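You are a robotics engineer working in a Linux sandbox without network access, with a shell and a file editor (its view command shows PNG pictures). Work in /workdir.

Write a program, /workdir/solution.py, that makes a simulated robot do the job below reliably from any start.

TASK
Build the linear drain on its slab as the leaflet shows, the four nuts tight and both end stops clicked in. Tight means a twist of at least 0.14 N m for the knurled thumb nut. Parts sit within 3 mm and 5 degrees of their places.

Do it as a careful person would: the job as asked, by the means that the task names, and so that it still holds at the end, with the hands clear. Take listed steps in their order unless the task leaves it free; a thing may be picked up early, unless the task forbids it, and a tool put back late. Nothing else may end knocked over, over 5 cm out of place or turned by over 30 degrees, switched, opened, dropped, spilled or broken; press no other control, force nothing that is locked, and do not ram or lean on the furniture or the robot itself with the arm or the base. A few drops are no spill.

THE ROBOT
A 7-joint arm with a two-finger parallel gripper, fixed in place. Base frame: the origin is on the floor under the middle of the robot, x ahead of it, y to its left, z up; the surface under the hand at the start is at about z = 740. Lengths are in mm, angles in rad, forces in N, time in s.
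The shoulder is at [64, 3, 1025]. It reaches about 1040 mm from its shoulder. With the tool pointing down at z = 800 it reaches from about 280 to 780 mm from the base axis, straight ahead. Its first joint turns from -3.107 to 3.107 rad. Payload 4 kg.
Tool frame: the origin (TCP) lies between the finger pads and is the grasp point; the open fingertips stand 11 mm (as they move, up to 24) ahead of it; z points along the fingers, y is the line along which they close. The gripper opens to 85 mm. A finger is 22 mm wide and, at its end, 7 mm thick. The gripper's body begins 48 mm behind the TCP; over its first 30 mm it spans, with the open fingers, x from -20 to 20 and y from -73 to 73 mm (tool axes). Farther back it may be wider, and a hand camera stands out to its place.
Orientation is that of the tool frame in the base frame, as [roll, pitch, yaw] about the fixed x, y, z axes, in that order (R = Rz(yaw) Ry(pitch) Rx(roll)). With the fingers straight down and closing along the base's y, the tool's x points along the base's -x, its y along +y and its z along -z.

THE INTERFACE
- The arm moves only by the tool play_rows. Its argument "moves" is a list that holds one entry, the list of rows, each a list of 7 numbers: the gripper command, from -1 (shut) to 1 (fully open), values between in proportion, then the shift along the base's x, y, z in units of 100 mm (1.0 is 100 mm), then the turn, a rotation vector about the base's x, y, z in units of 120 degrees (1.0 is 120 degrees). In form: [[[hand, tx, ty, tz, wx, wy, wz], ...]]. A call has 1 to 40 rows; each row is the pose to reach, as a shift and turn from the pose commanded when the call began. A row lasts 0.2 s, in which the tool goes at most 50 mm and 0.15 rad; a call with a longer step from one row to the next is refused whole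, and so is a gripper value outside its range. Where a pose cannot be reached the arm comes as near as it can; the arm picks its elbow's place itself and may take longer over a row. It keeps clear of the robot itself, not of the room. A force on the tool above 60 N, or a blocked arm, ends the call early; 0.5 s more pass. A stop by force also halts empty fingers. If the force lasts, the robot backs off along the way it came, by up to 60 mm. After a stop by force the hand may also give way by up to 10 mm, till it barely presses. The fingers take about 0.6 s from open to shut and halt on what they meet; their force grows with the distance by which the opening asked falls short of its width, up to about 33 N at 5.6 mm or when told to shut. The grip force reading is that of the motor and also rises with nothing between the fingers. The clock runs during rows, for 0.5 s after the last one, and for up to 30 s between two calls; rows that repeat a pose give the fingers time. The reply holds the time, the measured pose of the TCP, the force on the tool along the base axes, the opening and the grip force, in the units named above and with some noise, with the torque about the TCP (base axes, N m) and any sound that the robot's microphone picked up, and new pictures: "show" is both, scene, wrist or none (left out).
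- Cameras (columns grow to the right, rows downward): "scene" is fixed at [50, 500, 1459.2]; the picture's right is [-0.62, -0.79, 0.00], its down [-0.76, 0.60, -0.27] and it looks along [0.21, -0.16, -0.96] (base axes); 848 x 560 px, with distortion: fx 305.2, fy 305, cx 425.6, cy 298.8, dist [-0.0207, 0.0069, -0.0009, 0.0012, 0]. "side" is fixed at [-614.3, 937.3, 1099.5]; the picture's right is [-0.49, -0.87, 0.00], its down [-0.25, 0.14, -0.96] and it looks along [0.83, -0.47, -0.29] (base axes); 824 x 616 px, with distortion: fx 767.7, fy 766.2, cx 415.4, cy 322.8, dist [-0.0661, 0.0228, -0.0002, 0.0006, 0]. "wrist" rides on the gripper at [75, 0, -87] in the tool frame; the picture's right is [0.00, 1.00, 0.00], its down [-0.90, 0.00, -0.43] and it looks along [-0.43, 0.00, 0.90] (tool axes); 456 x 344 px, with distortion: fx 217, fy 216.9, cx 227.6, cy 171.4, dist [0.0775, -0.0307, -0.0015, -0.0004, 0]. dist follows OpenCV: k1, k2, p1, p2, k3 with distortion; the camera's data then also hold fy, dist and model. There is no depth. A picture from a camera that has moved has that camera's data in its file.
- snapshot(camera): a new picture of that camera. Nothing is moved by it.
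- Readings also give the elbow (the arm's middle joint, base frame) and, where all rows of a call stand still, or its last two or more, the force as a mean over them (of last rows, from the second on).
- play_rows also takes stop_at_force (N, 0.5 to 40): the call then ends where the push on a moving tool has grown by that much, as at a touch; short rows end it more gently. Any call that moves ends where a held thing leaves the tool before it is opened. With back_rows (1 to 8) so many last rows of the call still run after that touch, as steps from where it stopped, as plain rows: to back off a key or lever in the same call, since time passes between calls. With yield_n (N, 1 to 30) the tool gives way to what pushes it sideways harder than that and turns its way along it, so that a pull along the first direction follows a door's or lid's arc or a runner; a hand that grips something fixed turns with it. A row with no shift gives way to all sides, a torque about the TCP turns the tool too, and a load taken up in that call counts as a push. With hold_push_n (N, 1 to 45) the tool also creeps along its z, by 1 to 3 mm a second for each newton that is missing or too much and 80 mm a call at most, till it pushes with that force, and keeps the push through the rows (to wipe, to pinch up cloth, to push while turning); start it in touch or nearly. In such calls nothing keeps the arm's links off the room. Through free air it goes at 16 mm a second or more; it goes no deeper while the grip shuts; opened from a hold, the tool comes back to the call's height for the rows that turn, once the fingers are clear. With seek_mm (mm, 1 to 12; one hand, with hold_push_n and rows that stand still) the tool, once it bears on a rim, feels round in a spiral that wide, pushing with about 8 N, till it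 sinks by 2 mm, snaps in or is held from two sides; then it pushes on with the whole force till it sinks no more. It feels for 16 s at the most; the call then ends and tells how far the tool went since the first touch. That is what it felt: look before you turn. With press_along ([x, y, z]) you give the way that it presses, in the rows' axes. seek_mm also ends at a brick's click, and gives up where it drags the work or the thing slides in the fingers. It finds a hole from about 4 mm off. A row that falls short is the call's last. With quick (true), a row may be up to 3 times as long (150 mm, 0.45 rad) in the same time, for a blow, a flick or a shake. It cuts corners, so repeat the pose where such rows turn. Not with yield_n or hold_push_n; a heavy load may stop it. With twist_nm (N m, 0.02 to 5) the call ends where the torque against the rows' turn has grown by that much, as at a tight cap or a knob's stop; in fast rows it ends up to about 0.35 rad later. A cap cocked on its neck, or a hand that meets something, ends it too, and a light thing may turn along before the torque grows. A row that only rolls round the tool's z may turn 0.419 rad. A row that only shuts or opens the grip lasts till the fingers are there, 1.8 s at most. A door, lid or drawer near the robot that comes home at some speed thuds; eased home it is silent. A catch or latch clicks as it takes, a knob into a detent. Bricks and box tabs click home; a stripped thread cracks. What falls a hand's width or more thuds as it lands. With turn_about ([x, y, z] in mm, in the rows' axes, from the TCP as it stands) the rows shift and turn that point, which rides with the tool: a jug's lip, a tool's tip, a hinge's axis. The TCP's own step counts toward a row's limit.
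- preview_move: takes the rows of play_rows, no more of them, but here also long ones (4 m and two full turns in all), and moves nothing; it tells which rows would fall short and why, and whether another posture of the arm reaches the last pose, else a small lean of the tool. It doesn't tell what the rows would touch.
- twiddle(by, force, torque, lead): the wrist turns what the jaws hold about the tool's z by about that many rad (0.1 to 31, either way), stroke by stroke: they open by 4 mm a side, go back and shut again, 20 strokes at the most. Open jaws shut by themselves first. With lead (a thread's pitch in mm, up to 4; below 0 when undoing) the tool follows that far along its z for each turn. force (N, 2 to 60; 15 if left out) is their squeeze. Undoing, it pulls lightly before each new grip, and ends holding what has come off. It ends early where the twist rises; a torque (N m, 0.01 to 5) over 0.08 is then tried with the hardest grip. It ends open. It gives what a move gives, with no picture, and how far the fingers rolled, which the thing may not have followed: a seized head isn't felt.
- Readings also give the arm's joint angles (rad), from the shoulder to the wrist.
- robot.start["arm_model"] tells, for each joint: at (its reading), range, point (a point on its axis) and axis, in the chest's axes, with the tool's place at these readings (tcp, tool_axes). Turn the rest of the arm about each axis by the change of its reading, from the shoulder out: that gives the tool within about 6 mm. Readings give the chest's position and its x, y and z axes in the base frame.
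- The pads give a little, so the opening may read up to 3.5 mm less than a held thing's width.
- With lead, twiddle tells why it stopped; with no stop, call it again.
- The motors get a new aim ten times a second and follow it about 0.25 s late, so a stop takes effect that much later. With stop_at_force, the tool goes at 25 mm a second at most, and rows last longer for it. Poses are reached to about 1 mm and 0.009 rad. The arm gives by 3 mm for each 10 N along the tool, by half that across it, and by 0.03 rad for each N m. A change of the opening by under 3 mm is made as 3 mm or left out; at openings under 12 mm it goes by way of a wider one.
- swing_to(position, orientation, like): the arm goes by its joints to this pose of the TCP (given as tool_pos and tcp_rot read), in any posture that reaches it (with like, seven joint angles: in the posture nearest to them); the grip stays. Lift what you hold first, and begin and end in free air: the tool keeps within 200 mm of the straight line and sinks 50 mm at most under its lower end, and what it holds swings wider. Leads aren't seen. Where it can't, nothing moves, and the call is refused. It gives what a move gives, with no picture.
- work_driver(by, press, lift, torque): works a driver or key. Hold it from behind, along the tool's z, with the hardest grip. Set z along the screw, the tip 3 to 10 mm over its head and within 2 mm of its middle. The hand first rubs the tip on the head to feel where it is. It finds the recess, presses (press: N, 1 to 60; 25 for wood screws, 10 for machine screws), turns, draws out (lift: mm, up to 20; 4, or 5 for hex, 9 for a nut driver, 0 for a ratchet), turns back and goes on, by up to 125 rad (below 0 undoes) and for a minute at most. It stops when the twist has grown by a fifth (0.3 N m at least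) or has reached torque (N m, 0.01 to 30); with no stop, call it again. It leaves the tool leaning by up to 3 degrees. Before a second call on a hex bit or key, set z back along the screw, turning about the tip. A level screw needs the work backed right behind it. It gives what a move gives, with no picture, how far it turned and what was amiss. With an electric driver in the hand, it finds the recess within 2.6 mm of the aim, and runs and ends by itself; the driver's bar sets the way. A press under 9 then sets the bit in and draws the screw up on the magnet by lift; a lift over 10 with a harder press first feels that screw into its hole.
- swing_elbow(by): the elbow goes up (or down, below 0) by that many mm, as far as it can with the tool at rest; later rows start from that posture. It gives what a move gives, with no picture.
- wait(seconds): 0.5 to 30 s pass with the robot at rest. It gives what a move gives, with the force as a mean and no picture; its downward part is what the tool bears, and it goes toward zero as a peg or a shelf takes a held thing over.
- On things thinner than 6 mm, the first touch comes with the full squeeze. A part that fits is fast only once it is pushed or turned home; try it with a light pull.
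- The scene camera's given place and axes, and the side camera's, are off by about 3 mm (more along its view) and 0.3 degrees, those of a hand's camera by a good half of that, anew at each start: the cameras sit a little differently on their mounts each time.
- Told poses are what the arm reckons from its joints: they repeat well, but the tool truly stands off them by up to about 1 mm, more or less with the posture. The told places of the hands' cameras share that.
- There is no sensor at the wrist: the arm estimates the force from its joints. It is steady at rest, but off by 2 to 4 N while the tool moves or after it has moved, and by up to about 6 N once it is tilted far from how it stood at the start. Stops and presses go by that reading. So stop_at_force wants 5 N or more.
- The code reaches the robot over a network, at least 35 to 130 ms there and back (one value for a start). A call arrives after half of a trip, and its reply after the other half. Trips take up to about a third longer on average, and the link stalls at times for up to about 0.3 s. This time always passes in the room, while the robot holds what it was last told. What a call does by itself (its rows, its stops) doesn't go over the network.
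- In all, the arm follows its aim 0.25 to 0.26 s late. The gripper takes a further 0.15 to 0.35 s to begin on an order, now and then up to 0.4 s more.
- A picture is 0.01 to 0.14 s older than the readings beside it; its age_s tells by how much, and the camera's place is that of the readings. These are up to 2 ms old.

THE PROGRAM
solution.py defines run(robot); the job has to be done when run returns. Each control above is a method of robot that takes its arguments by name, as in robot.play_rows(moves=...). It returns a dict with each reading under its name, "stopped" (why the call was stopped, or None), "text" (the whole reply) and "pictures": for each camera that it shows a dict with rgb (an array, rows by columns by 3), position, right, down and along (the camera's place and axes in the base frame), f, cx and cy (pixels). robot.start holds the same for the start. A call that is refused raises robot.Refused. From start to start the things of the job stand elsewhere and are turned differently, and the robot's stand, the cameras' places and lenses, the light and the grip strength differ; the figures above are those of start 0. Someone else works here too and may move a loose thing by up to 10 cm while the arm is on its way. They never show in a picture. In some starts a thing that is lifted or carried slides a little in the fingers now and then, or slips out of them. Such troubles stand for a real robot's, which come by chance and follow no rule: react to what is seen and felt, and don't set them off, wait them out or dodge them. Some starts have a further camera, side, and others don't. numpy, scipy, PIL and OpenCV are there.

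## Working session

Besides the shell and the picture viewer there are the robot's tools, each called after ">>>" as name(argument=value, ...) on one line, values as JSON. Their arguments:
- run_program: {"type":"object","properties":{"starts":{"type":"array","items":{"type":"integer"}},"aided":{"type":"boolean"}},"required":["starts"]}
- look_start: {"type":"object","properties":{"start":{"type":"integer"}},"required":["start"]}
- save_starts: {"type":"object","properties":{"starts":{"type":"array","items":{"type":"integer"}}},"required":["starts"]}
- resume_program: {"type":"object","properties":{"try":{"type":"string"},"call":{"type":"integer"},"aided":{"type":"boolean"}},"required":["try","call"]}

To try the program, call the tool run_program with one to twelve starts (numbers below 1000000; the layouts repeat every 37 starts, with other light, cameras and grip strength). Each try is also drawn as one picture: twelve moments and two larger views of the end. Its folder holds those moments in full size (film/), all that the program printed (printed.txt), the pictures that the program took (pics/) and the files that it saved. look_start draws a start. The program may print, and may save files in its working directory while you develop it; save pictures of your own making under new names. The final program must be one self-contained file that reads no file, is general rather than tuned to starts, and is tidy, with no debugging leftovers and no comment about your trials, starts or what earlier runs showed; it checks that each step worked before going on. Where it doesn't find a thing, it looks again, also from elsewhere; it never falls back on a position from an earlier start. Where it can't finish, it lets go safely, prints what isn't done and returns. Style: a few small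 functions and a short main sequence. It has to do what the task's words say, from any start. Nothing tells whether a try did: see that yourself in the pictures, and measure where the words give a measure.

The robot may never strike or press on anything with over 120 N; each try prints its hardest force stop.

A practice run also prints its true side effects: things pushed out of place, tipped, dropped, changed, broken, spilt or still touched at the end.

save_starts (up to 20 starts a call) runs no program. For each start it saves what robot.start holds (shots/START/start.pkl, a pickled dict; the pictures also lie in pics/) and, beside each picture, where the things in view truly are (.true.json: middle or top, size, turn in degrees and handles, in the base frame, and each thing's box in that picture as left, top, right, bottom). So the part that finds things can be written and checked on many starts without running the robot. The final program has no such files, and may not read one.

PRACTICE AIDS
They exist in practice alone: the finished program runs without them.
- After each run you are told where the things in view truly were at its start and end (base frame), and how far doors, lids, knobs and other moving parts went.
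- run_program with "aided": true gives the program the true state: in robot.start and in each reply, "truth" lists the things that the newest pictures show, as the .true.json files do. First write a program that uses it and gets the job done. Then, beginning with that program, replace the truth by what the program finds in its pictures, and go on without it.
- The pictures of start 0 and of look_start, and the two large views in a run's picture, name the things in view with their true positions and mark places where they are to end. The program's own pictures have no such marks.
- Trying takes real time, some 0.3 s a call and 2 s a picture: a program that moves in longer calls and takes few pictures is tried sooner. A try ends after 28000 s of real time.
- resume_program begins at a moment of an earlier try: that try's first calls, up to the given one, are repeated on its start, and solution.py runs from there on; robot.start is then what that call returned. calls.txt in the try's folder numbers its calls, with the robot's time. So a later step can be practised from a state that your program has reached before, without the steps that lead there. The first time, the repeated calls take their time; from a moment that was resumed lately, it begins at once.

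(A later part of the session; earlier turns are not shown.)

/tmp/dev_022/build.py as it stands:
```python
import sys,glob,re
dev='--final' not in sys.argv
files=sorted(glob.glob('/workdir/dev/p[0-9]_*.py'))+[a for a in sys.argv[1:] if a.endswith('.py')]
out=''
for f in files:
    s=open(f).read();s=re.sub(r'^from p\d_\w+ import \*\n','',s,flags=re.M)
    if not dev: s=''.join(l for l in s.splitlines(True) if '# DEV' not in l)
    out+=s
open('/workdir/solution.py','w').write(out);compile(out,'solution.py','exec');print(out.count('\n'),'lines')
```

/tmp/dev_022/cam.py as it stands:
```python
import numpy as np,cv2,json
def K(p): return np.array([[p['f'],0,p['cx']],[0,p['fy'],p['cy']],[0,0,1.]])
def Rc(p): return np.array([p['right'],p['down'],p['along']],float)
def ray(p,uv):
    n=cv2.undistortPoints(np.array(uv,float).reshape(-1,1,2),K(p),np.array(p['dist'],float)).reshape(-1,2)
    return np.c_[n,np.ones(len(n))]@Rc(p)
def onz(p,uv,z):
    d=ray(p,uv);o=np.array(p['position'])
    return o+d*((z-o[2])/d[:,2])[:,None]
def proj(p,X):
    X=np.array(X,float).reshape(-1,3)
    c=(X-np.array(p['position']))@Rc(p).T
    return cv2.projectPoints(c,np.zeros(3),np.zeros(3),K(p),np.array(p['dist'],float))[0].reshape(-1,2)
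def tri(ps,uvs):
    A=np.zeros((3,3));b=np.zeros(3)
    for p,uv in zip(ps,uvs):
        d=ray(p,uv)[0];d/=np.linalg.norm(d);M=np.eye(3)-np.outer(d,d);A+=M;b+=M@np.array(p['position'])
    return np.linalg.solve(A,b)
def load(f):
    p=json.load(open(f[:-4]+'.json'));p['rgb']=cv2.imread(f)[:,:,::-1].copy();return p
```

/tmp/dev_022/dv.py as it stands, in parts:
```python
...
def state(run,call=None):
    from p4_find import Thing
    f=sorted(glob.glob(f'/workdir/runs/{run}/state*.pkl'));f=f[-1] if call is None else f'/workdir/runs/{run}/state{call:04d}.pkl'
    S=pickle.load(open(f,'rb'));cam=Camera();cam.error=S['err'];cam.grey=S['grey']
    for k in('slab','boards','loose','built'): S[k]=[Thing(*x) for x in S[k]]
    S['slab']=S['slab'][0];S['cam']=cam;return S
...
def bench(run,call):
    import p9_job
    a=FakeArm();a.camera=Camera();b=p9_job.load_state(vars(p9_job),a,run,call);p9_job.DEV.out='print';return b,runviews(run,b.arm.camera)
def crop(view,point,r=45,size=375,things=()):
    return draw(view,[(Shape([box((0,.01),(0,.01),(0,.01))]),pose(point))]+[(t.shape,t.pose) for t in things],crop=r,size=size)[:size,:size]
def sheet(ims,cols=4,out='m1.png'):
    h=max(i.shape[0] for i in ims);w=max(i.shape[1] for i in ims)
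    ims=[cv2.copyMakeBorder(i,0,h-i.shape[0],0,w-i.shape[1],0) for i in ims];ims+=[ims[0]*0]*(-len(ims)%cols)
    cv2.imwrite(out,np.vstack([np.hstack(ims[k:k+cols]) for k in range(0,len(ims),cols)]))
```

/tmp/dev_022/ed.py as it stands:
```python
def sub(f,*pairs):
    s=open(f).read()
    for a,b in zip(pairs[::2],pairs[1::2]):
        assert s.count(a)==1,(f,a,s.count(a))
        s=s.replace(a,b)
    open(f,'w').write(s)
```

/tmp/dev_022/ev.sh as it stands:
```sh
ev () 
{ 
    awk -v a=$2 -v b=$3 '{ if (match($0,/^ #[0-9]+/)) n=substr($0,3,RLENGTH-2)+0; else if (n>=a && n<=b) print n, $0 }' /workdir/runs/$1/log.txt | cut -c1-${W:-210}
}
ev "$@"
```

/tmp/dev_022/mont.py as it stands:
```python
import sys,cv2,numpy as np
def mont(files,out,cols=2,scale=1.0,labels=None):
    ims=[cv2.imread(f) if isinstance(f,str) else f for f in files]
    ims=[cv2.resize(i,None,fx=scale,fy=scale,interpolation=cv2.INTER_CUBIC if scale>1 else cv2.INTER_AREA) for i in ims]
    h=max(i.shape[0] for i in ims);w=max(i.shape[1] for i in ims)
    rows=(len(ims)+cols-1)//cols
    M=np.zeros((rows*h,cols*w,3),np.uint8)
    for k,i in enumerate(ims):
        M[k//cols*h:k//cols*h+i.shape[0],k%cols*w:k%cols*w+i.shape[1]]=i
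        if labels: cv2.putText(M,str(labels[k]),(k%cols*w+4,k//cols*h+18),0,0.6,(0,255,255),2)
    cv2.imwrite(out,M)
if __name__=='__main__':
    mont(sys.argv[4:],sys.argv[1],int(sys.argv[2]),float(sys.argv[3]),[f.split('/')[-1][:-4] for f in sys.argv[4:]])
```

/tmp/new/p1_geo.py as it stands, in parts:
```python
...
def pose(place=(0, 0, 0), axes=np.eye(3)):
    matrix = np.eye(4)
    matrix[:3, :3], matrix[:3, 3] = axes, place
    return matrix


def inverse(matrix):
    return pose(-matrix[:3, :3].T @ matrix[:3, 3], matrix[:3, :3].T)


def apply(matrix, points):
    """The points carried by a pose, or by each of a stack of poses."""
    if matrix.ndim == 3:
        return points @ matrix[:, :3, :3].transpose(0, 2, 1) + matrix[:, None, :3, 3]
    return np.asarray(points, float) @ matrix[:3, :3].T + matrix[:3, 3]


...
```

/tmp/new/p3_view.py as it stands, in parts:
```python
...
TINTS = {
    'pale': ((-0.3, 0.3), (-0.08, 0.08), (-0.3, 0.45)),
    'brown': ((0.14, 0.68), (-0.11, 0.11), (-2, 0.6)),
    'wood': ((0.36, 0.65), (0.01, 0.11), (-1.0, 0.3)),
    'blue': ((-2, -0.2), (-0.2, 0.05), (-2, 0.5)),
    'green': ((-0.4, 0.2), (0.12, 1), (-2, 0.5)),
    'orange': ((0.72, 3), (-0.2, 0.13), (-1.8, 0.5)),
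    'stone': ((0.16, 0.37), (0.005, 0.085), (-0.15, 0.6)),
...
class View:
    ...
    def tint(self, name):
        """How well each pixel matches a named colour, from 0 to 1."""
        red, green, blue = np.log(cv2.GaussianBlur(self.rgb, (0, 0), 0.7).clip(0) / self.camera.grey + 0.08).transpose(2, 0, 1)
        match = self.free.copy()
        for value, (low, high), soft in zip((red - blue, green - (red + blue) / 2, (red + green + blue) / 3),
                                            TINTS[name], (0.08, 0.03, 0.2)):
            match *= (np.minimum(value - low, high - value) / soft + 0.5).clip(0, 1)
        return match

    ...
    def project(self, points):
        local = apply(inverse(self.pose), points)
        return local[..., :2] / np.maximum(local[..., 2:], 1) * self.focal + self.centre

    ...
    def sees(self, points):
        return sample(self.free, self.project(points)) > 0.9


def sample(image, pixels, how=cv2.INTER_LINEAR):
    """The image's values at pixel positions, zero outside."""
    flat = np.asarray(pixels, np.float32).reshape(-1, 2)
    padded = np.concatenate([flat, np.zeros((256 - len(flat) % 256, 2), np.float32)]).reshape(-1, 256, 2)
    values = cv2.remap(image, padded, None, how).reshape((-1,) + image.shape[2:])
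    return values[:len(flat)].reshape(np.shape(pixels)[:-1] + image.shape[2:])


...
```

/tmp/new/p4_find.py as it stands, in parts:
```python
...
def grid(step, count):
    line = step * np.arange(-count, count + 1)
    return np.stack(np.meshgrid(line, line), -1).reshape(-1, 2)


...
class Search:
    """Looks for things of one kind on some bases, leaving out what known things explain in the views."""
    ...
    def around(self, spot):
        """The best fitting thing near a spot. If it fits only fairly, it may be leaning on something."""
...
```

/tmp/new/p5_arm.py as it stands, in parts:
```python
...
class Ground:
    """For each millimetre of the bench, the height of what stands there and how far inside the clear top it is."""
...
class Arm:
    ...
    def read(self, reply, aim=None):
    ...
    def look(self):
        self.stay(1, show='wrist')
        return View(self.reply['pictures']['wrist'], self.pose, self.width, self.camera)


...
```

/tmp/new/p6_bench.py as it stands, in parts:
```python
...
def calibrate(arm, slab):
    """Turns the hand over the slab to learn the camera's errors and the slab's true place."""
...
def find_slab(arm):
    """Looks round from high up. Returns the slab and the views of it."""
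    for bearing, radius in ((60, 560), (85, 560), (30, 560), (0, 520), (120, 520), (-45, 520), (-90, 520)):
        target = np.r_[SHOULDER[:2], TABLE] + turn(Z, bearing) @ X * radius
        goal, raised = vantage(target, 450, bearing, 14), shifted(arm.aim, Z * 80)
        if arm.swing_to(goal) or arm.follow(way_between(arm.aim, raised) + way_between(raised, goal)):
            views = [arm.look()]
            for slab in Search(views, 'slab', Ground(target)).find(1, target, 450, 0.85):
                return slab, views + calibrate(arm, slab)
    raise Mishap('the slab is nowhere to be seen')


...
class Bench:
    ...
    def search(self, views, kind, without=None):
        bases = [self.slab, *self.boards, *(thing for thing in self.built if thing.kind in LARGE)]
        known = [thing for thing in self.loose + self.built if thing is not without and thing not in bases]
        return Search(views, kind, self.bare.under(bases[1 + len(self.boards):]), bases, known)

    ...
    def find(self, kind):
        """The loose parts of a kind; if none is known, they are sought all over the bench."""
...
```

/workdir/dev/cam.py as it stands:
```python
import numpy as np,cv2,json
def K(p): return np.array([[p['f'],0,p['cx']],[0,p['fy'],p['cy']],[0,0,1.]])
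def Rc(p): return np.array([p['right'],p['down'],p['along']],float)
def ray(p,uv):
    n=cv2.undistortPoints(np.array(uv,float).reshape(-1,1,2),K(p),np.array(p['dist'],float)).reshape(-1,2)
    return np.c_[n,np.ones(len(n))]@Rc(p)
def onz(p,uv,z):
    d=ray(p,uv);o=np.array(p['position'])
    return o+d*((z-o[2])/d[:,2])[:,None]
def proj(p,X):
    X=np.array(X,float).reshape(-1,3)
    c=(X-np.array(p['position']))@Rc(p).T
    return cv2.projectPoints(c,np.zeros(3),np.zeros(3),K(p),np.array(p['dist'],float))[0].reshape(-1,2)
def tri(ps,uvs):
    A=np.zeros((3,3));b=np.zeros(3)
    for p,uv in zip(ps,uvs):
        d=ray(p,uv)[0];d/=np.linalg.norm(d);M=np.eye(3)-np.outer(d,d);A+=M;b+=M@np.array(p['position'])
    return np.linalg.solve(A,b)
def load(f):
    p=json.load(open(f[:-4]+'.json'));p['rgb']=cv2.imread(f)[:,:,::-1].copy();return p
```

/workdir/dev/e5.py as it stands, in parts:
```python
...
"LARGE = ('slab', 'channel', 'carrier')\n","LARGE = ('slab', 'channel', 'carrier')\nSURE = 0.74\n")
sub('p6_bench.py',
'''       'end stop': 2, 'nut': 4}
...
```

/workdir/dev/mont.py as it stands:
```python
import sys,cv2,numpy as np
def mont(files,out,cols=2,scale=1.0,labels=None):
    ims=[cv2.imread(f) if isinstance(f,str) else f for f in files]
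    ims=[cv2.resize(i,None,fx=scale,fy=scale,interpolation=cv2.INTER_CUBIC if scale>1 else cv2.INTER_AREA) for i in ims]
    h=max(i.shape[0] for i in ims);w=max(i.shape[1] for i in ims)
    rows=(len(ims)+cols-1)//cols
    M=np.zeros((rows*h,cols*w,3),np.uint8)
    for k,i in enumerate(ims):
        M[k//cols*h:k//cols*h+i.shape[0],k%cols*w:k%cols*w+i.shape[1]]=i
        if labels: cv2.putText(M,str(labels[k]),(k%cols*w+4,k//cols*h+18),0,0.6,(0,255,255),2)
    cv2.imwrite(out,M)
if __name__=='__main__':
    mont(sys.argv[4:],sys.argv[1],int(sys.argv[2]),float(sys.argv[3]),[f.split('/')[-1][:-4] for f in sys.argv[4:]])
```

```bash
cd /workdir/dev; python3 - <<'EOF'
from dv import *
F=sorted(glob.glob('/workdir/runs/024_start133/pics/*_wrist.png'));print(F)
sheet([cv2.imread(f) for f in F[:8]],4)
EOF
```

```text
['/workdir/runs/024_start133/pics/000_wrist.png', '/workdir/runs/024_start133/pics/003_wrist.png', '/workdir/runs/024_start133/pics/006_wrist.png', '/workdir/runs/024_start133/pics/009_wrist.png', '/workdir/runs/024_start133/pics/012_wrist.png', '/workdir/runs/024_start133/pics/019_wrist.png', '/workdir/runs/024_start133/pics/022_wrist.png']
```

View /workdir/dev/m1.png

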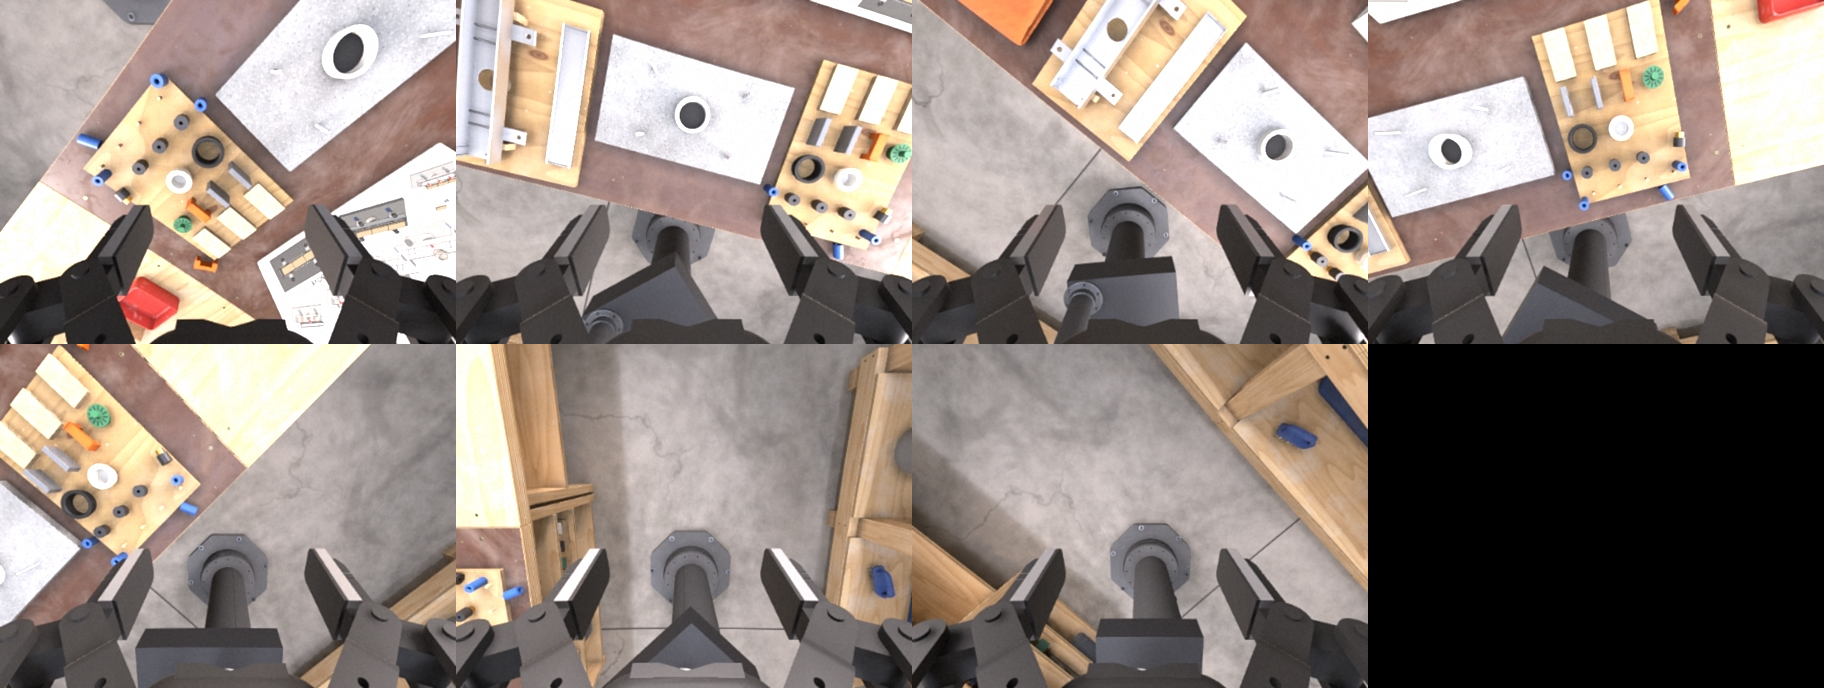

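```bash
cd /workdir/dev; python3 - <<'EOF'
import glob,re,numpy as np
G=[];T=[];F=[]
for d in sorted(glob.glob('/workdir/runs/0[12]*_start*')):
    try: L=open(d+'/log.txt').read().split('\n')
    except: continue
    s=[l for l in L if l.startswith('slab <')]
    if not s: continue
    g=np.array(re.findall(r'\[(.*?)\]',s[0])[-1].split(),float);p=np.array(re.findall(r'\[(.*?)\]',s[0])[0].split(),float)
    G.append((g.mean().round(),d.split('start')[-1]))
    for l in L:
        if l.startswith('found slab'):
            q=np.array(re.findall(r'\[(.*?)\]',l)[1].split(),float);sc=float(re.search(r' s([\d.]+)>',l).group(1))
            (T if np.linalg.norm(q-p)<20 else F).append((sc,d.split('start')[-1]))
print(' '.join(f'{a:.0f}:{b}' for a,b in sorted(set(G))));print(sorted(T)[:15]);print(sorted(F)[-10:])
from dv import *
im=cv2.imread('/workdir/runs/024_start133/pics/003_wrist.png');print(np.percentile(im[60:160,160:320].reshape(-1,3),[10,30,50,70,90],axis=0))
EOF
```

```text
115:109 119:101 121:51 123:111 125:57 128:119 130:90 131:115 132:65 132:80 134:84 136:114 137:87 139:64 139:89 139:93 140:102 140:116 141:106 141:134 141:49 141:56 141:60 141:66 141:77 142:67 142:79 142:83 143:104 144:103 144:123 144:61 144:62 144:82 145:128 145:55 146:107 147:50 148:131 148:63 149:72 149:85 150:132 150:81 151:108 151:124 151:53 151:68 151:70 153:127 153:130 155:117 155:122 155:88 157:0 157:118 157:96 158:98 159:59 159:73 159:94 161:91 162:86 162:99 163:76 163:97 167:110 167:126 168:100 168:125 169:78 170:75 170:95 172:105 172:121 172:69 173:58 176:120 178:113 179:71 185:112 185:54 193:92 207:129 214:52
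[(0.87, '124'), (0.87, '124'), (0.87, '124'), (0.89, '103'), (0.89, '103'), (0.89, '109'), (0.98, '131'), (0.98, '68'), (0.99, '78'), (1.0, '101'), (1.0, '128'), (1.0, '77'), (1.01, '62'), (1.01, '85'), (1.02, '110')]
[(0.53, '96'), (0.54, '109'), (0.54, '62'), (0.56, '68'), (0.57, '103'), (0.57, '92'), (0.57, '99'), (0.59, '88'), (0.61, '81'), (0.71, '52')]
[[139. 146. 174.]
 [242. 235. 237.]
 [253. 250. 252.]
 [255. 254. 255.]
 [255. 255. 255.]]
```

```bash
cd /workdir/dev; python3 - <<'EOF'
from ed import sub
sub('p6_bench.py','''            views = [arm.look()]
            for slab in Search(views, 'slab', Ground(target)).find(1, target, 450, 0.85):
                return slab, views + calibrate(arm, slab)
''','''            views = [arm.look()]
            for arm.camera.grey in np.outer((165, 230, 115), np.ones(3)):
                for slab in Search(views, 'slab', Ground(target)).find(1, target, 450, 0.85):
                    return slab, views + calibrate(arm, slab)
''')
EOF
python3 build.py; W=150 bash ev.sh 024_start129 380 470 | grep -v "relocated\|heard\|short" | grep -v "found.* s0.[0-4]" | head -50
```

```text
1560 lines
382 held sieve [-0.58 0.03 0.53 0.89] 0.73 [-0.58 0.03 0.53 0.89] 0.73
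382 host [0.14 0.23 -0.09 -0.04] 0.71 1557.77
384 lowered [0.1 -0.05 -0.66]
388 inspected sieve [0.67 0.65 -0.12 0.01] 0.95
391 pressed 0.59
392 STATE 392 built 14 loose 4 cpu 170
394 refit <bridge [749. 168.1 746.7] z[0.69 -0.72 -0.] x-46.3 s0.88> [-0.3 0.13 -0.03 0. 0. 0.21]
394 turning <bridge [749. 168.1 746.7] z[0.69 -0.72 -0.] x-46.3 s0.88> 10.23 51 58 tool [-0.72 -0.69 -0. 0. 0. -1.] <bridge [585. 188.7 758.9] z[1. -0
396 refit <bridge [748.6 168.3 746.7] z[0.69 -0.72 0.] x133.7 s0.80> [-0.4 0.22 -0.01 -0. -0. -0.02]
396 refit <bridge [748.8 168.1 746.9] z[0.69 -0.72 -0.] x-46.5 s0.86> [0.22 -0.17 0.2 0. 0. -0.17]
402 held bridge [-0.33 0. 0.69 -0.39] 0.79 [-0.33 0. 0.69 -0.39] 0.79
407 anew <bridge [585.9 190.1 758.9] z[1. 0. -0.] x-82.1 s0.50> <bridge [585.9 190.1 758.9] z[1. 0. -0.] x-179.8 s0.51>
407 refit <bridge [585.9 190.1 758.9] z[1. 0. -0.] x-82.1 s0.50> [0.89 1.43 -0.01 0. 0. 0.19]
407 found bridge [592.86 106.13 766.92] 0.21 <bridge [580.6 125.3 764.7] z[-0. -0. 1.] x32.8 s0.67>
407 found bridge [582.36 207.63 766.92] 0.16 <bridge [585.9 190.1 758.9] z[1. 0. -0.] x-179.8 s0.51>
407 found bridge [571.86 141.13 766.92] 0.12 <bridge [580.6 125.3 764.7] z[-0. -0. 1.] x32.8 s0.67>
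407 NO GRASP <bridge [585.9 190.1 758.9] z[1. 0. -0.] x-82.1 s0.50>
431 found bridge [-54.5 683.23 754.75] 0.42 <bridge [-38.5 690.4 763.3] z[0.01 -0.41 0.91] x138.0 s0.54>
431 found bridge [593. 112.73 766.92] 0.28 <bridge [580.9 126.2 764.7] z[-0. -0. 1.] x33.0 s0.62>
431 found bridge [589.5 203.73 766.92] 0.23 <bridge [585.6 190. 758.9] z[1. 0.01 -0.] x0.6 s0.63>
431 found bridge [92.5 816.23 754.75] 0.19 <bridge [72.5 800.8 763.2] z[-0.27 -0.39 0.88] x127.8 s0.56>
431 found bridge [-33.5 693.73 754.75] 0.18 <bridge [-37.6 689.2 763.6] z[-0.12 -0.35 0.93] x134.8 s0.53>
431 found bridge [568.5 140.73 766.92] 0.14 <bridge [580.9 126.2 764.7] z[-0. -0. 1.] x32.9 s0.62>
431 found bridge [-75.5 686.73 754.75] 0.12 <bridge [-65.8 687.9 759.5] z[0.05 0.08 1.] x49.7 s0.51>
443 found bridge [-54.5 683.23 754.75] 0.42 <bridge [-38.5 690.4 763.3] z[0.01 -0.41 0.91] x138.0 s0.54>
443 found bridge [593. 112.73 766.92] 0.28 <bridge [580.9 126.2 764.7] z[-0. -0. 1.] x33.0 s0.62>
443 found bridge [92.5 816.23 754.75] 0.19 <bridge [72.5 800.8 763.2] z[-0.27 -0.39 0.88] x127.8 s0.56>
443 found bridge [586. 210.73 766.92] 0.19 <bridge [585.6 190. 758.9] z[1. 0.01 -0.] x0.6 s0.63>
443 found bridge [-33.5 693.73 754.75] 0.18 <bridge [-37.6 689.2 763.6] z[-0.12 -0.35 0.93] x134.8 s0.53>
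443 found bridge [572. 144.23 766.92] 0.16 <bridge [580.9 126.2 764.7] z[-0. -0. 1.] x32.9 s0.62>
443 found bridge [-75.5 686.73 754.75] 0.12 <bridge [-65.8 687.9 759.5] z[0.05 0.08 1.] x49.7 s0.51>
443 MISHAP no bridge is to be seen
447 inspected bridge [-0.15 -0.34 0.09 -0.53] 0.47
449 inspected bridge [0.07 0.28 -0. 0.43] 0.30
```

>>> save_starts(starts=[1000,1001,1002,1003,1004,1005,1006,1007,1008,1009,1010,1011,1012,1013,1014,1015,1016,1017,1018,1019])

```text
shots/1000: start.pkl, pics/000_scene.true.json, pics/000_wrist.true.json, pics/000_side.true.json
shots/1001: start.pkl, pics/000_scene.true.json, pics/000_wrist.true.json, pics/000_side.true.json
shots/1002: start.pkl, pics/000_scene.true.json, pics/000_wrist.true.json, pics/000_side.true.json
shots/1003: start.pkl, pics/000_scene.true.json, pics/000_wrist.true.json, pics/000_side.true.json
shots/1004: start.pkl, pics/000_scene.true.json, pics/000_wrist.true.json, pics/000_side.true.json
shots/1005: start.pkl, pics/000_scene.true.json, pics/000_wrist.true.json, pics/000_side.true.json
shots/1006: start.pkl, pics/000_scene.true.json, pics/000_wrist.true.json, pics/000_side.true.json
shots/1007: start.pkl, pics/000_scene.true.json, pics/000_wrist.true.json, pics/000_side.true.json
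shots/1008: start.pkl, pics/000_scene.true.json, pics/000_wrist.true.json, pics/000_side.true.json
shots/1009: start.pkl, pics/000_scene.true.json, pics/000_wrist.true.json, pics/000_side.true.json
shots/1010: start.pkl, pics/000_scene.true.json, pics/000_wrist.true.json, pics/000_side.true.json
shots/1011: start.pkl, pics/000_scene.true.json, pics/000_wrist.true.json, pics/000_side.true.json
shots/1012: start.pkl, pics/000_scene.true.json, pics/000_wrist.true.json, pics/000_side.true.json
shots/1013: start.pkl, pics/000_scene.true.json, pics/000_wrist.true.json, pics/000_side.true.json
shots/1014: start.pkl, pics/000_scene.true.json, pics/000_wrist.true.json, pics/000_side.true.json
shots/1015: start.pkl, pics/000_scene.true.json, pics/000_wrist.true.json, pics/000_side.true.json
shots/1016: start.pkl, pics/000_scene.true.json, pics/000_wrist.true.json, pics/000_side.true.json
shots/1017: start.pkl, pics/000_scene.true.json, pics/000_wrist.true.json, pics/000_side.true.json
shots/1018: start.pkl, pics/000_scene.true.json, pics/000_wrist.true.json, pics/000_side.true.json
shots/1019: start.pkl, pics/000_scene.true.json, pics/000_wrist.true.json, pics/000_side.true.json
```

```bash
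cd /workdir/dev; cat > t53.py <<'EOF'
from dv import *
from p9_job import *
b,V=bench('024_start129',392)
cs=[k for k in V if 392<k<445];print(cs)
ims=[cv2.resize(V[c].rgb.clip(0,255).astype(np.uint8)[:,:,::-1],None,fx=1.5,fy=1.5) for c in (407,425)]
ims+=[crop(V[c],(585,160,760),80,516) for c in (407,)]
sheet(ims,3)
v=V[407]
for p in ((580.6,125.3,775),(585.9,190.1,767),(560,160,752),(647,357,764)):
    c=sample(v.rgb,v.project(np.array([p]))) [0];r,g,bl=np.log(c/b.arm.camera.grey+.08);print(p,c,round(r-bl,2),round(g-(r+bl)/2,2),round((r+g+bl)/3,2))
print(b.arm.camera.grey)
EOF
python3 t53.py;  W=150 bash ev.sh 024_start129 470 720 | grep -v "relocated\|heard\|short" | grep -v "found.* s0.[0-5]" | head -50
```

```text
[394, 396, 402, 407, 409, 411, 413, 415, 417, 419, 421, 423, 425, 427, 429, 431, 433, 435, 437, 439, 441, 443]
(580.6, 125.3, 775) [255.   192.56 123.59] 0.56 0.08 -0.04
(585.9, 190.1, 767) [235.9  155.98  97.42] 0.69 0.03 -0.19
(560, 160, 752) [173.32 132.31  92.64] 0.45 0.04 -0.35
(647, 357, 764) [0. 0. 0.] 0.0 0.0 -2.53
[219.23 205.68 195.6 ]
477 found bridge [593. 112.73 766.92] 0.26 <bridge [581.2 126.3 764.7] z[0. -0. 1.] x32.6 s0.63>
477 found bridge [589.5 203.73 766.92] 0.19 <bridge [585.8 189.9 758.9] z[1. 0.01 -0.] x0.7 s0.61>
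489 found bridge [593. 112.73 766.92] 0.26 <bridge [581.2 126.3 764.7] z[0. -0. 1.] x32.6 s0.63>
489 found bridge [586. 210.73 766.92] 0.17 <bridge [585.8 189.9 758.9] z[1. 0.01 -0.] x0.6 s0.61>
489 found bridge [572. 144.23 766.92] 0.16 <bridge [581.2 126.3 764.7] z[0. -0. 1.] x32.6 s0.63>
489 MISHAP no bridge is to be seen
493 inspected bridge [-0.36 -0.42 0.09 -0.26] 0.46
495 inspected bridge [0.91 -0.78 0. 1.01] 0.25
523 found bridge [593. 112.73 766.92] 0.29 <bridge [580.8 126. 764.7] z[-0. -0. 1.] x32.9 s0.67>
523 found bridge [589.5 203.73 766.92] 0.23 <bridge [585.5 189.9 758.8] z[1. 0.01 -0.] x0.5 s0.64>
523 found bridge [568.5 140.73 766.92] 0.13 <bridge [580.8 126. 764.7] z[-0. -0. 1.] x32.9 s0.67>
525 anew <bridge [580.2 125.6 764.7] z[0. 0. 1.] x32.7 s0.68> <bridge [580.2 125.7 764.7] z[-0. 0. 1.] x32.7 s0.68>
525 refit <bridge [580.2 125.6 764.7] z[0. 0. 1.] x32.7 s0.68> [-0.59 -0.33 -0.06 -0. 0. -0.21]
525 refit <bridge [585.4 190.2 758.9] z[1. 0.01 0.] x-179.4 s0.54> [-0.05 0.28 0.06 0. -0. 0.07]
525 building <bridge [580.2 125.6 764.7] z[0. 0. 1.] x32.7 s0.68> 0.37 30 30 -57.33 44.92
527 refit <bridge [579.7 125.6 764.7] z[-0. -0. 1.] x32.7 s0.72> [-0.47 -0.03 -0.01 0. -0. -0.01]
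527 refit <bridge [579.9 125.7 764.7] z[0. 0. 1.] x32.4 s0.72> [0.21 0.05 0.05 -0. 0. -0.27]
534 held bridge [0.24 -0.09 1.09 0.16] 0.84 [0.11 -0.08 1.26 0.06] 0.85
539 anew <bridge [616.9 158.3 764.7] z[0. 0. 1.] x119.7 s0.74> <bridge [616.9 158.3 764.7] z[0. 0. 1.] x119.7 s0.74>
539 refit <bridge [616.9 158.3 764.7] z[0. 0. 1.] x119.7 s0.74> [0.63 0.53 0.01 -0. 0. -0.33]
539 building <bridge [616.9 158.3 764.7] z[0. 0. 1.] x119.7 s0.74> 1.10 30 30 29.67 44.92
541 refit <bridge [616.3 158.6 764.6] z[-0. -0. 1.] x120.0 s0.87> [-0.57 0.32 -0.07 0. -0. 0.33]
541 refit <bridge [616.6 158.2 764.7] z[0. 0. 1.] x119.4 s0.83> [0.34 -0.38 0.06 -0. 0. -0.56]
547 held bridge [-0.18 -0.06 0.29 -0.44] 0.83 [-0.18 -0.06 0.29 -0.44] 0.83
547 host [-0.38 -0.53 -0.09 -0.01] 0.73 1319.30
549 lowered [0.1 0.09 0.14]
553 inspected bridge [-0.13 0.29 0.09 0.63] 1.00
556 pressed 1.18
557 STATE 557 built 15 loose 3 cpu 331
581 found bridge [589.5 207.23 766.92] 0.21 <bridge [585.7 189.9 758.9] z[1. 0.01 -0.] x0.5 s0.60>
593 found bridge [586. 210.73 766.92] 0.19 <bridge [585.7 189.9 758.9] z[1. 0.01 -0.] x0.5 s0.60>
593 MISHAP no bridge is to be seen
597 inspected bridge [1.04 0.37 0.04 0.14] 0.41
599 inspected bridge [0.51 -0.97 0.01 -0.37] 0.35
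627 found bridge [589.5 207.23 766.92] 0.19 <bridge [585.5 190. 758.9] z[1. 0.01 -0.] x0.4 s0.61>
639 MISHAP no bridge is to be seen
643 inspected bridge [-0.35 -1.09 0.03 0.1] 0.43
645 inspected bridge [0.45 -0.87 0.01 -0.12] 0.35
673 found bridge [589.5 203.73 766.92] 0.27 <bridge [585.6 189.9 758.8] z[1. 0.01 -0.] x0.4 s0.69>
675 anew <bridge [585.8 190. 758.9] z[1. 0. 0.] x-179.7 s0.62> <bridge [585.8 190. 758.9] z[1. 0. -0.] x-179.7 s0.62>
675 refit <bridge [585.8 190. 758.9] z[1. 0. 0.] x-179.7 s0.62> [0.19 0.1 0.07 0. -0. -0.07]
675 turning <bridge [585.8 190. 758.9] z[1. 0. 0.] x-179.7 s0.62> 5.92 51 58 tool [0. -1. -0. -0.42 -0. -0.91] <bridge [553.5 266.3 764.7] z[-0. 0. 1.
677 refit <bridge [584.4 189.3 758.9] z[1. 0.01 -0.] x0.5 s0.75> [-1.34 -0.74 -0. -0. 0. 0.2]
677 refit <bridge [585.5 189.4 759.2] z[1. -0.01 0.] x179.4 s0.64> [1.1 0.09 0.25 -0. -0. -1.12]
683 held bridge [-0.51 0.03 0.96 0.72] 0.89 [-0.51 0.03 0.96 0.72] 0.89
688 anew <bridge [555.3 265.8 764.7] z[0. -0. 1.] x-59.9 s0.77> <bridge [555.3 265.7 764.7] z[-0. 0. 1.] x120.1 s0.75>
688 refit <bridge [555.3 265.8 764.7] z[0. -0. 1.] x-59.9 s0.77> [1.82 -0.58 0.02 0. 0. 0.05]
688 building <bridge [555.3 265.8 764.7] z[0. -0. 1.] x-59.9 s0.77> 0.69 30 30 30.05 44.92
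690 refit <bridge [555.4 265.8 764.6] z[-0. 0. 1.] x-59.5 s0.88> [0.09 0.09 -0.09 -0. -0. 0.46]
690 refit <bridge [555.4 265.8 764.6] z[0. -0. 1.] x-59.7 s0.87> [-0. -0.01 0.01 0. 0. -0.17]
```

View /workdir/dev/m1.png

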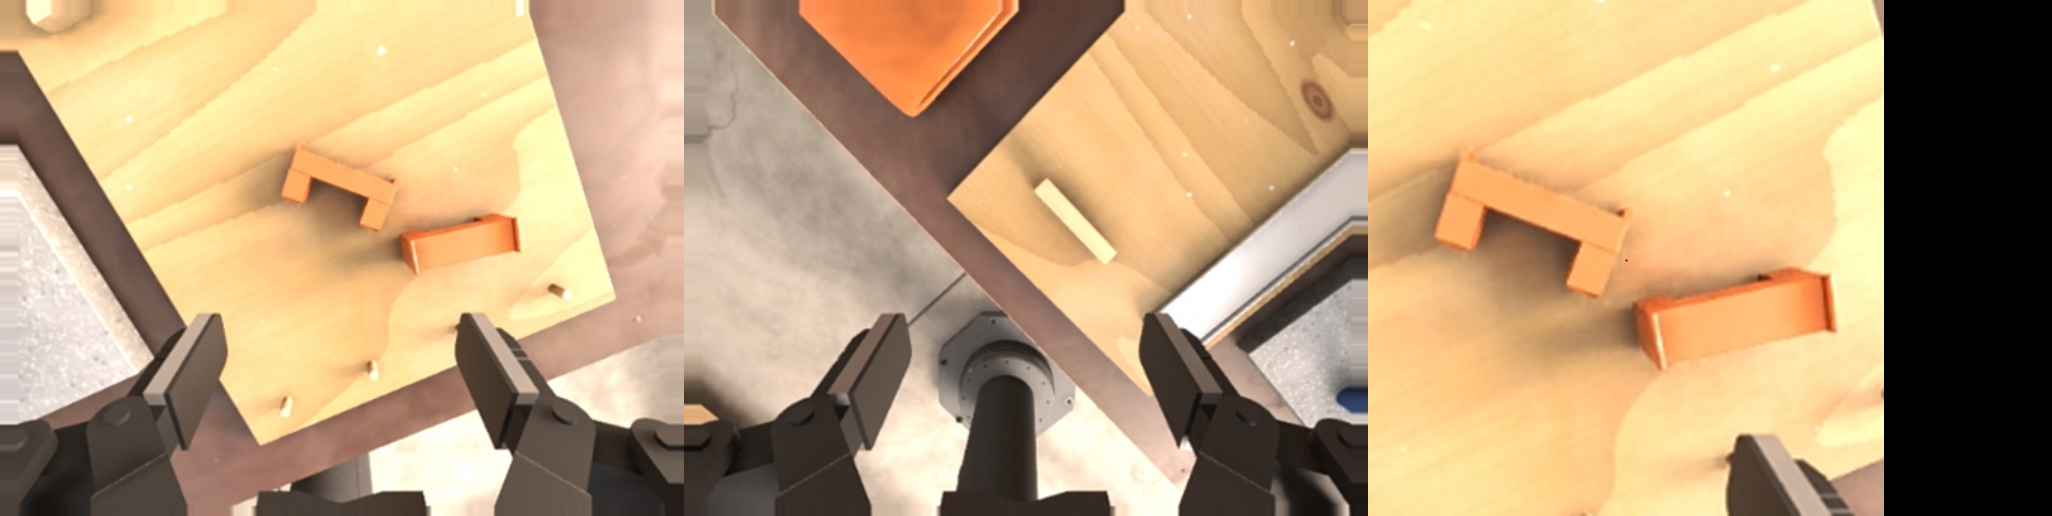

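```bash
cd /workdir/dev; cat > t54.py <<'EOF'
from dv import *
out=[]
for f in sorted(glob.glob('/workdir/shots/*/pics/000_wrist.png')+glob.glob('/workdir/runs/02*/pics/000_wrist.png')):
    im=cv2.imread(f)[:200];n=f.split('/')[-3].split('start')[-1]
    out.append((round((im.max(2)>=253).mean(),2),round(im.mean()),n))
out=sorted(set(out));print(len(out));print(' '.join(f'{n}:{a}/{m}' for a,m,n in out[-24:]));print(' '.join(f'{n}:{m}' for a,m,n in sorted(out,key=lambda o:o[1])[:12]))
EOF
python3 t54.py
```

```text
117
120:0.01/151 11:0.02/116 113:0.02/131 13:0.02/147 6:0.02/151 27:0.02/165 78:0.03/134 28:0.03/135 1:0.03/147 94:0.03/167 86:0.05/154 10:0.05/158 26:0.06/143 100:0.07/144 126:0.08/126 125:0.08/144 1002:0.09/145 88:0.09/171 2:0.11/139 1003:0.11/153 128:0.11/159 133:0.19/185 1014:0.3/176 129:0.31/191
30:88 17:95 101:99 109:99 91:99 82:100 1012:101 134:104 111:108 15:108 1008:109 1011:109
```

```bash
cd /workdir/dev; cat > t55.py <<'EOF'
from dv import *
from p9_job import *
rows=[]
for d in sorted(glob.glob('/workdir/runs/02[2-4]_*'))+glob.glob('/workdir/runs/01*start52'):
    run=d.split('/')[-1];first=sorted(glob.glob(d+'/state*.pkl'))
    if not first: continue
    n=int(first[0][-8:-4]);b,V=bench(run,n);cs=[c for c in V if c<=n][-6:];g=b.arm.camera.grey
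    def col(P):
        C=np.concatenate([sample(V[c].rgb,V[c].project(P[V[c].sees(P)])) for c in cs]);r,gg,bl=np.log(C.clip(0)/g+.08).T
        return np.percentile(r-bl,[15,50,85]),np.median(gg-(r+bl)/2),(C[:,0]>248).mean()
    board=max(b.boards,key=lambda t:apply(inverse(b.slab.pose),t.place)[0])
    w=col(apply(board.pose,np.c_[grid(10,10)*(1.5,1),np.full(441,6)]))
    def top(kind,loc):
        T=[t for t in b.loose if t.kind==kind and abs(t.pose[2,2])>.95 and (kind=='strip' or t.pose[2,2]>0)]
        return col(np.concatenate([apply(t.pose,loc*(1,1,np.sign(t.pose[2,2]))) for t in T])) if T else (np.zeros(3),0,0)
    o=top('bridge',np.c_[grid(1,2)*(2,8),np.full(25,9.75)]);s=top('strip',np.c_[grid(1,2)*(14,6),np.full(25,6)])
    rows.append((g.mean(),f"{run[9:]:>3} {g.mean():.0f} wood {w[0]} {w[1]:.2f} c{w[2]:.1f} orange {o[0]} {o[1]:.2f} c{o[2]:.1f} stone {s[0]} {s[1]:.2f} c{s[2]:.1f}"))
for _,r in sorted(rows): print(re.sub(r' +',' ',r).replace('0.','.'))
EOF
python3 t55.py
```

```text
109 115 wood [.25 .48 .54] .05 c.0 orange [1. 1.16 1.32] -.03 c.0 stone [.25 .27 .28] .04 c.0
101 119 wood [.24 .46 .53] .05 c.0 orange [1.08 1.17 1.26] -.02 c.0 stone [.25 .27 .29] .04 c.0
111 123 wood [.24 .46 .51] .05 c.0 orange [.98 1.17 1.43] -.02 c.0 stone [.26 .27 .29] .04 c.0
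119 128 wood [.14 .45 .52] .04 c.0 orange [.99 1.1 1.19] -.02 c.0 stone [.25 .26 .28] .04 c.0
115 131 wood [.25 .48 .55] .05 c.0 orange [1.06 1.14 1.29] -.02 c.0 stone [.26 .27 .29] .04 c.0
114 136 wood [.24 .46 .51] .05 c.0 orange [.99 1.1 1.28] -.04 c.0 stone [.25 .27 .28] .04 c.0
116 140 wood [.25 .45 .5 ] .05 c.0 orange [.98 1.14 1.27] -.03 c.0 stone [.24 .25 .26] .03 c.0
102 140 wood [.24 .45 .51] .06 c.0 orange [. . .] .00 c.0 stone [.24 .26 .28] .04 c.0
106 141 wood [.24 .47 .51] .05 c.0 orange [.89 1.07 1.16] -.03 c.2 stone [.24 .25 .27] .04 c.0
134 141 wood [.22 .45 .5 ] .05 c.0 orange [.91 1.12 1.33] -.03 c.0 stone [.25 .27 .28] .04 c.0
104 143 wood [.18 .44 .52] .05 c.0 orange [.9 1.14 1.23] .01 c.6 stone [.25 .26 .28] .04 c.0
123 144 wood [.23 .46 .53] .05 c.0 orange [1.05 1.08 1.19] -.04 c.0 stone [.25 .27 .28] .04 c.0
103 144 wood [.25 .46 .52] .05 c.0 orange [.89 1.06 1.23] -.03 c.3 stone [.25 .26 .28] .03 c.0
128 145 wood [.16 .45 .52] .05 c.0 orange [.88 1.17 1.22] .02 c.4 stone [.24 .26 .28] .04 c.0
107 146 wood [.23 .46 .52] .05 c.0 orange [.67 1.08 1.19] -.01 c.1 stone [.23 .26 .27] .04 c.0
131 148 wood [.19 .43 .49] .05 c.0 orange [. . .] .00 c.0 stone [.25 .26 .28] .04 c.0
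132 150 wood [.24 .45 .51] .04 c.0 orange [.96 1.07 1.18] -.03 c.0 stone [.25 .26 .28] .04 c.0
108 151 wood [.25 .47 .52] .06 c.0 orange [.95 1.07 1.15] -.02 c.2 stone [.25 .26 .27] .03 c.0
124 151 wood [.15 .44 .49] .05 c.0 orange [.92 1.02 1.15] -.03 c.0 stone [.24 .26 .27] .03 c.0
130 153 wood [.21 .44 .5 ] .05 c.0 orange [.97 1.09 1.25] -.03 c.0 stone [.24 .26 .27] .03 c.0
127 153 wood [.24 .46 .52] .05 c.0 orange [.86 1.15 1.25] .02 c.4 stone [.25 .27 .28] .04 c.0
122 155 wood [.14 .44 .51] .05 c.0 orange [.73 1.12 1.18] .01 c.8 stone [.23 .26 .27] .04 c.2
117 155 wood [.13 .43 .51] .05 c.0 orange [.69 1.14 1.21] .04 c.7 stone [.24 .26 .28] .04 c.2
118 157 wood [.24 .46 .54] .06 c.1 orange [.94 1.01 1.12] -.02 c.3 stone [.22 .24 .25] .04 c.0
 99 162 wood [.22 .45 .5 ] .06 c.0 orange [.73 1.11 1.19] .00 c.4 stone [.24 .26 .28] .04 c.0
126 167 wood [.14 .43 .51] .05 c.0 orange [.91 1.1 1.22] .00 c.9 stone [.19 .25 .27] .04 c.2
110 167 wood [.22 .43 .48] .04 c.0 orange [.77 1.03 1.14] .01 c.3 stone [.23 .25 .26] .03 c.0
100 168 wood [.13 .43 .5 ] .05 c.0 orange [.39 .99 1.1 ] .01 c.3 stone [.25 .26 .28] .04 c.0
125 168 wood [.24 .45 .51] .06 c.0 orange [.52 .83 1.1 ] .01 c.5 stone [.22 .26 .28] .04 c.1
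121 172 wood [.24 .44 .49] .05 c.0 orange [.89 1.06 1.18] -.03 c.2 stone [.24 .26 .27] .03 c.0
105 172 wood [.21 .43 .49] .05 c.1 orange [.77 .93 .97] .01 c1.0 stone [.23 .25 .27] .04 c.1
120 176 wood [.15 .43 .49] .05 c.1 orange [.54 .9 1.02] .01 c.9 stone [.23 .25 .27] .04 c.3
113 178 wood [.2 .43 .49] .05 c.1 orange [.69 .99 1.07] .02 c.5 stone [.22 .26 .27] .04 c.3
112 185 wood [.21 .42 .5 ] .05 c.1 orange [.65 .88 .93] .01 c.7 stone [.21 .24 .26] .04 c.3
129 207 wood [.1 .39 .48] .06 c.4 orange [.32 .65 .78] .07 c1.0 stone [.07 .14 .2 ] .09 c1.0
 52 214 wood [.1 .42 .48] .05 c.3 orange [.63 .78 .94] .10 c1.0 stone [.06 .13 .18] .07 c1.0
```

```bash
cd /workdir/dev; python3 t23.py 024_start129 01*start52 024_start126 024_start125 > /tmp/a.txt 2>&1 & sleep 3; cd /workdir/dev; python3 - <<'EOF'
from ed import sub
sub('p3_view.py','''        """How well each pixel matches a named colour, from 0 to 1."""
        red, green, blue = np.log(cv2.GaussianBlur(self.rgb, (0, 0), 0.7).clip(0) / self.camera.grey + 0.08).transpose(2, 0, 1)
''','''        """How well each pixel matches a named colour, from 0 to 1. Overexposed channels are made up to suit it."""
        smooth = cv2.GaussianBlur(self.rgb, (0, 0), 0.7).clip(0)
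        red, green, blue = np.log(smooth / self.camera.grey + 0.08).transpose(2, 0, 1)
        warmth, greenness = np.minimum(np.mean(TINTS[name][:2], 1), (1.1, 0.06))
        green = np.where(smooth[..., 1] > 246, np.maximum(green, blue + greenness + warmth / 2), green)
        red = np.where(smooth[..., 0] > 246, np.maximum(red, 2 * (green - greenness) - blue), red)
''',"'orange': ((0.72, 3),","'orange': ((0.68, 3),")
EOF
cat > t53.py <<'EOF'
from dv import *
from p9_job import *
b,V=bench('024_start129',392)
cs=[k for k in V if 392<k<445]
b.loose=[t for t in b.loose if t.kind!='bridge']
for vs in ([407],cs[4:16]):
    s=b.search([V[c] for c in vs],'bridge');print(s.around(np.array([585.9,190.1,760])),s.around(np.array([581,126,760])))
ims=[]
for c in (407,21,25,29):
    v=V[c];ims+=[v.rgb.clip(0,255).astype(np.uint8)[:,:,::-1]]+[np.dstack([v.tint(n)*255]*3).astype(np.uint8) for n in('orange','stone','wood')]
sheet(ims,4)
EOF
python3 t53.py; python3 t23.py 024_start129 01*start52 024_start126 024_start125; wait; echo; cat /tmp/a.txt
```

```text
<bridge [585.9 190.1 758.9] z[ 1.  0. -0.] x-179.8 s0.71> <bridge [579.5 126.9 764.7] z[-0.  0.  1.] x33.0 s0.83>
<bridge [585.6 190.  758.9] z[ 1.    0.01 -0.  ] x0.6 s0.77> <bridge [580.9 126.2 764.7] z[-0. -0.  1.] x33.0 s0.73>
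52  false end stop 0.66 | 125  low nut 0.71 90 | 126  false strip 0.65 | 129  low nut 0.69 90 false end stop 0.62 new strip 0.90 | 
52  low strip 0.74 0 low strip 0.73 0 low strip 0.68 15 | 125  low nut 0.71 90 | 126  false strip 0.65 | 129  MISSING strip low bridge 0.69 0 low bridge 0.69 90 low strip 0.69 0 low nut 0.69 90 false end stop 0.68 | 
```

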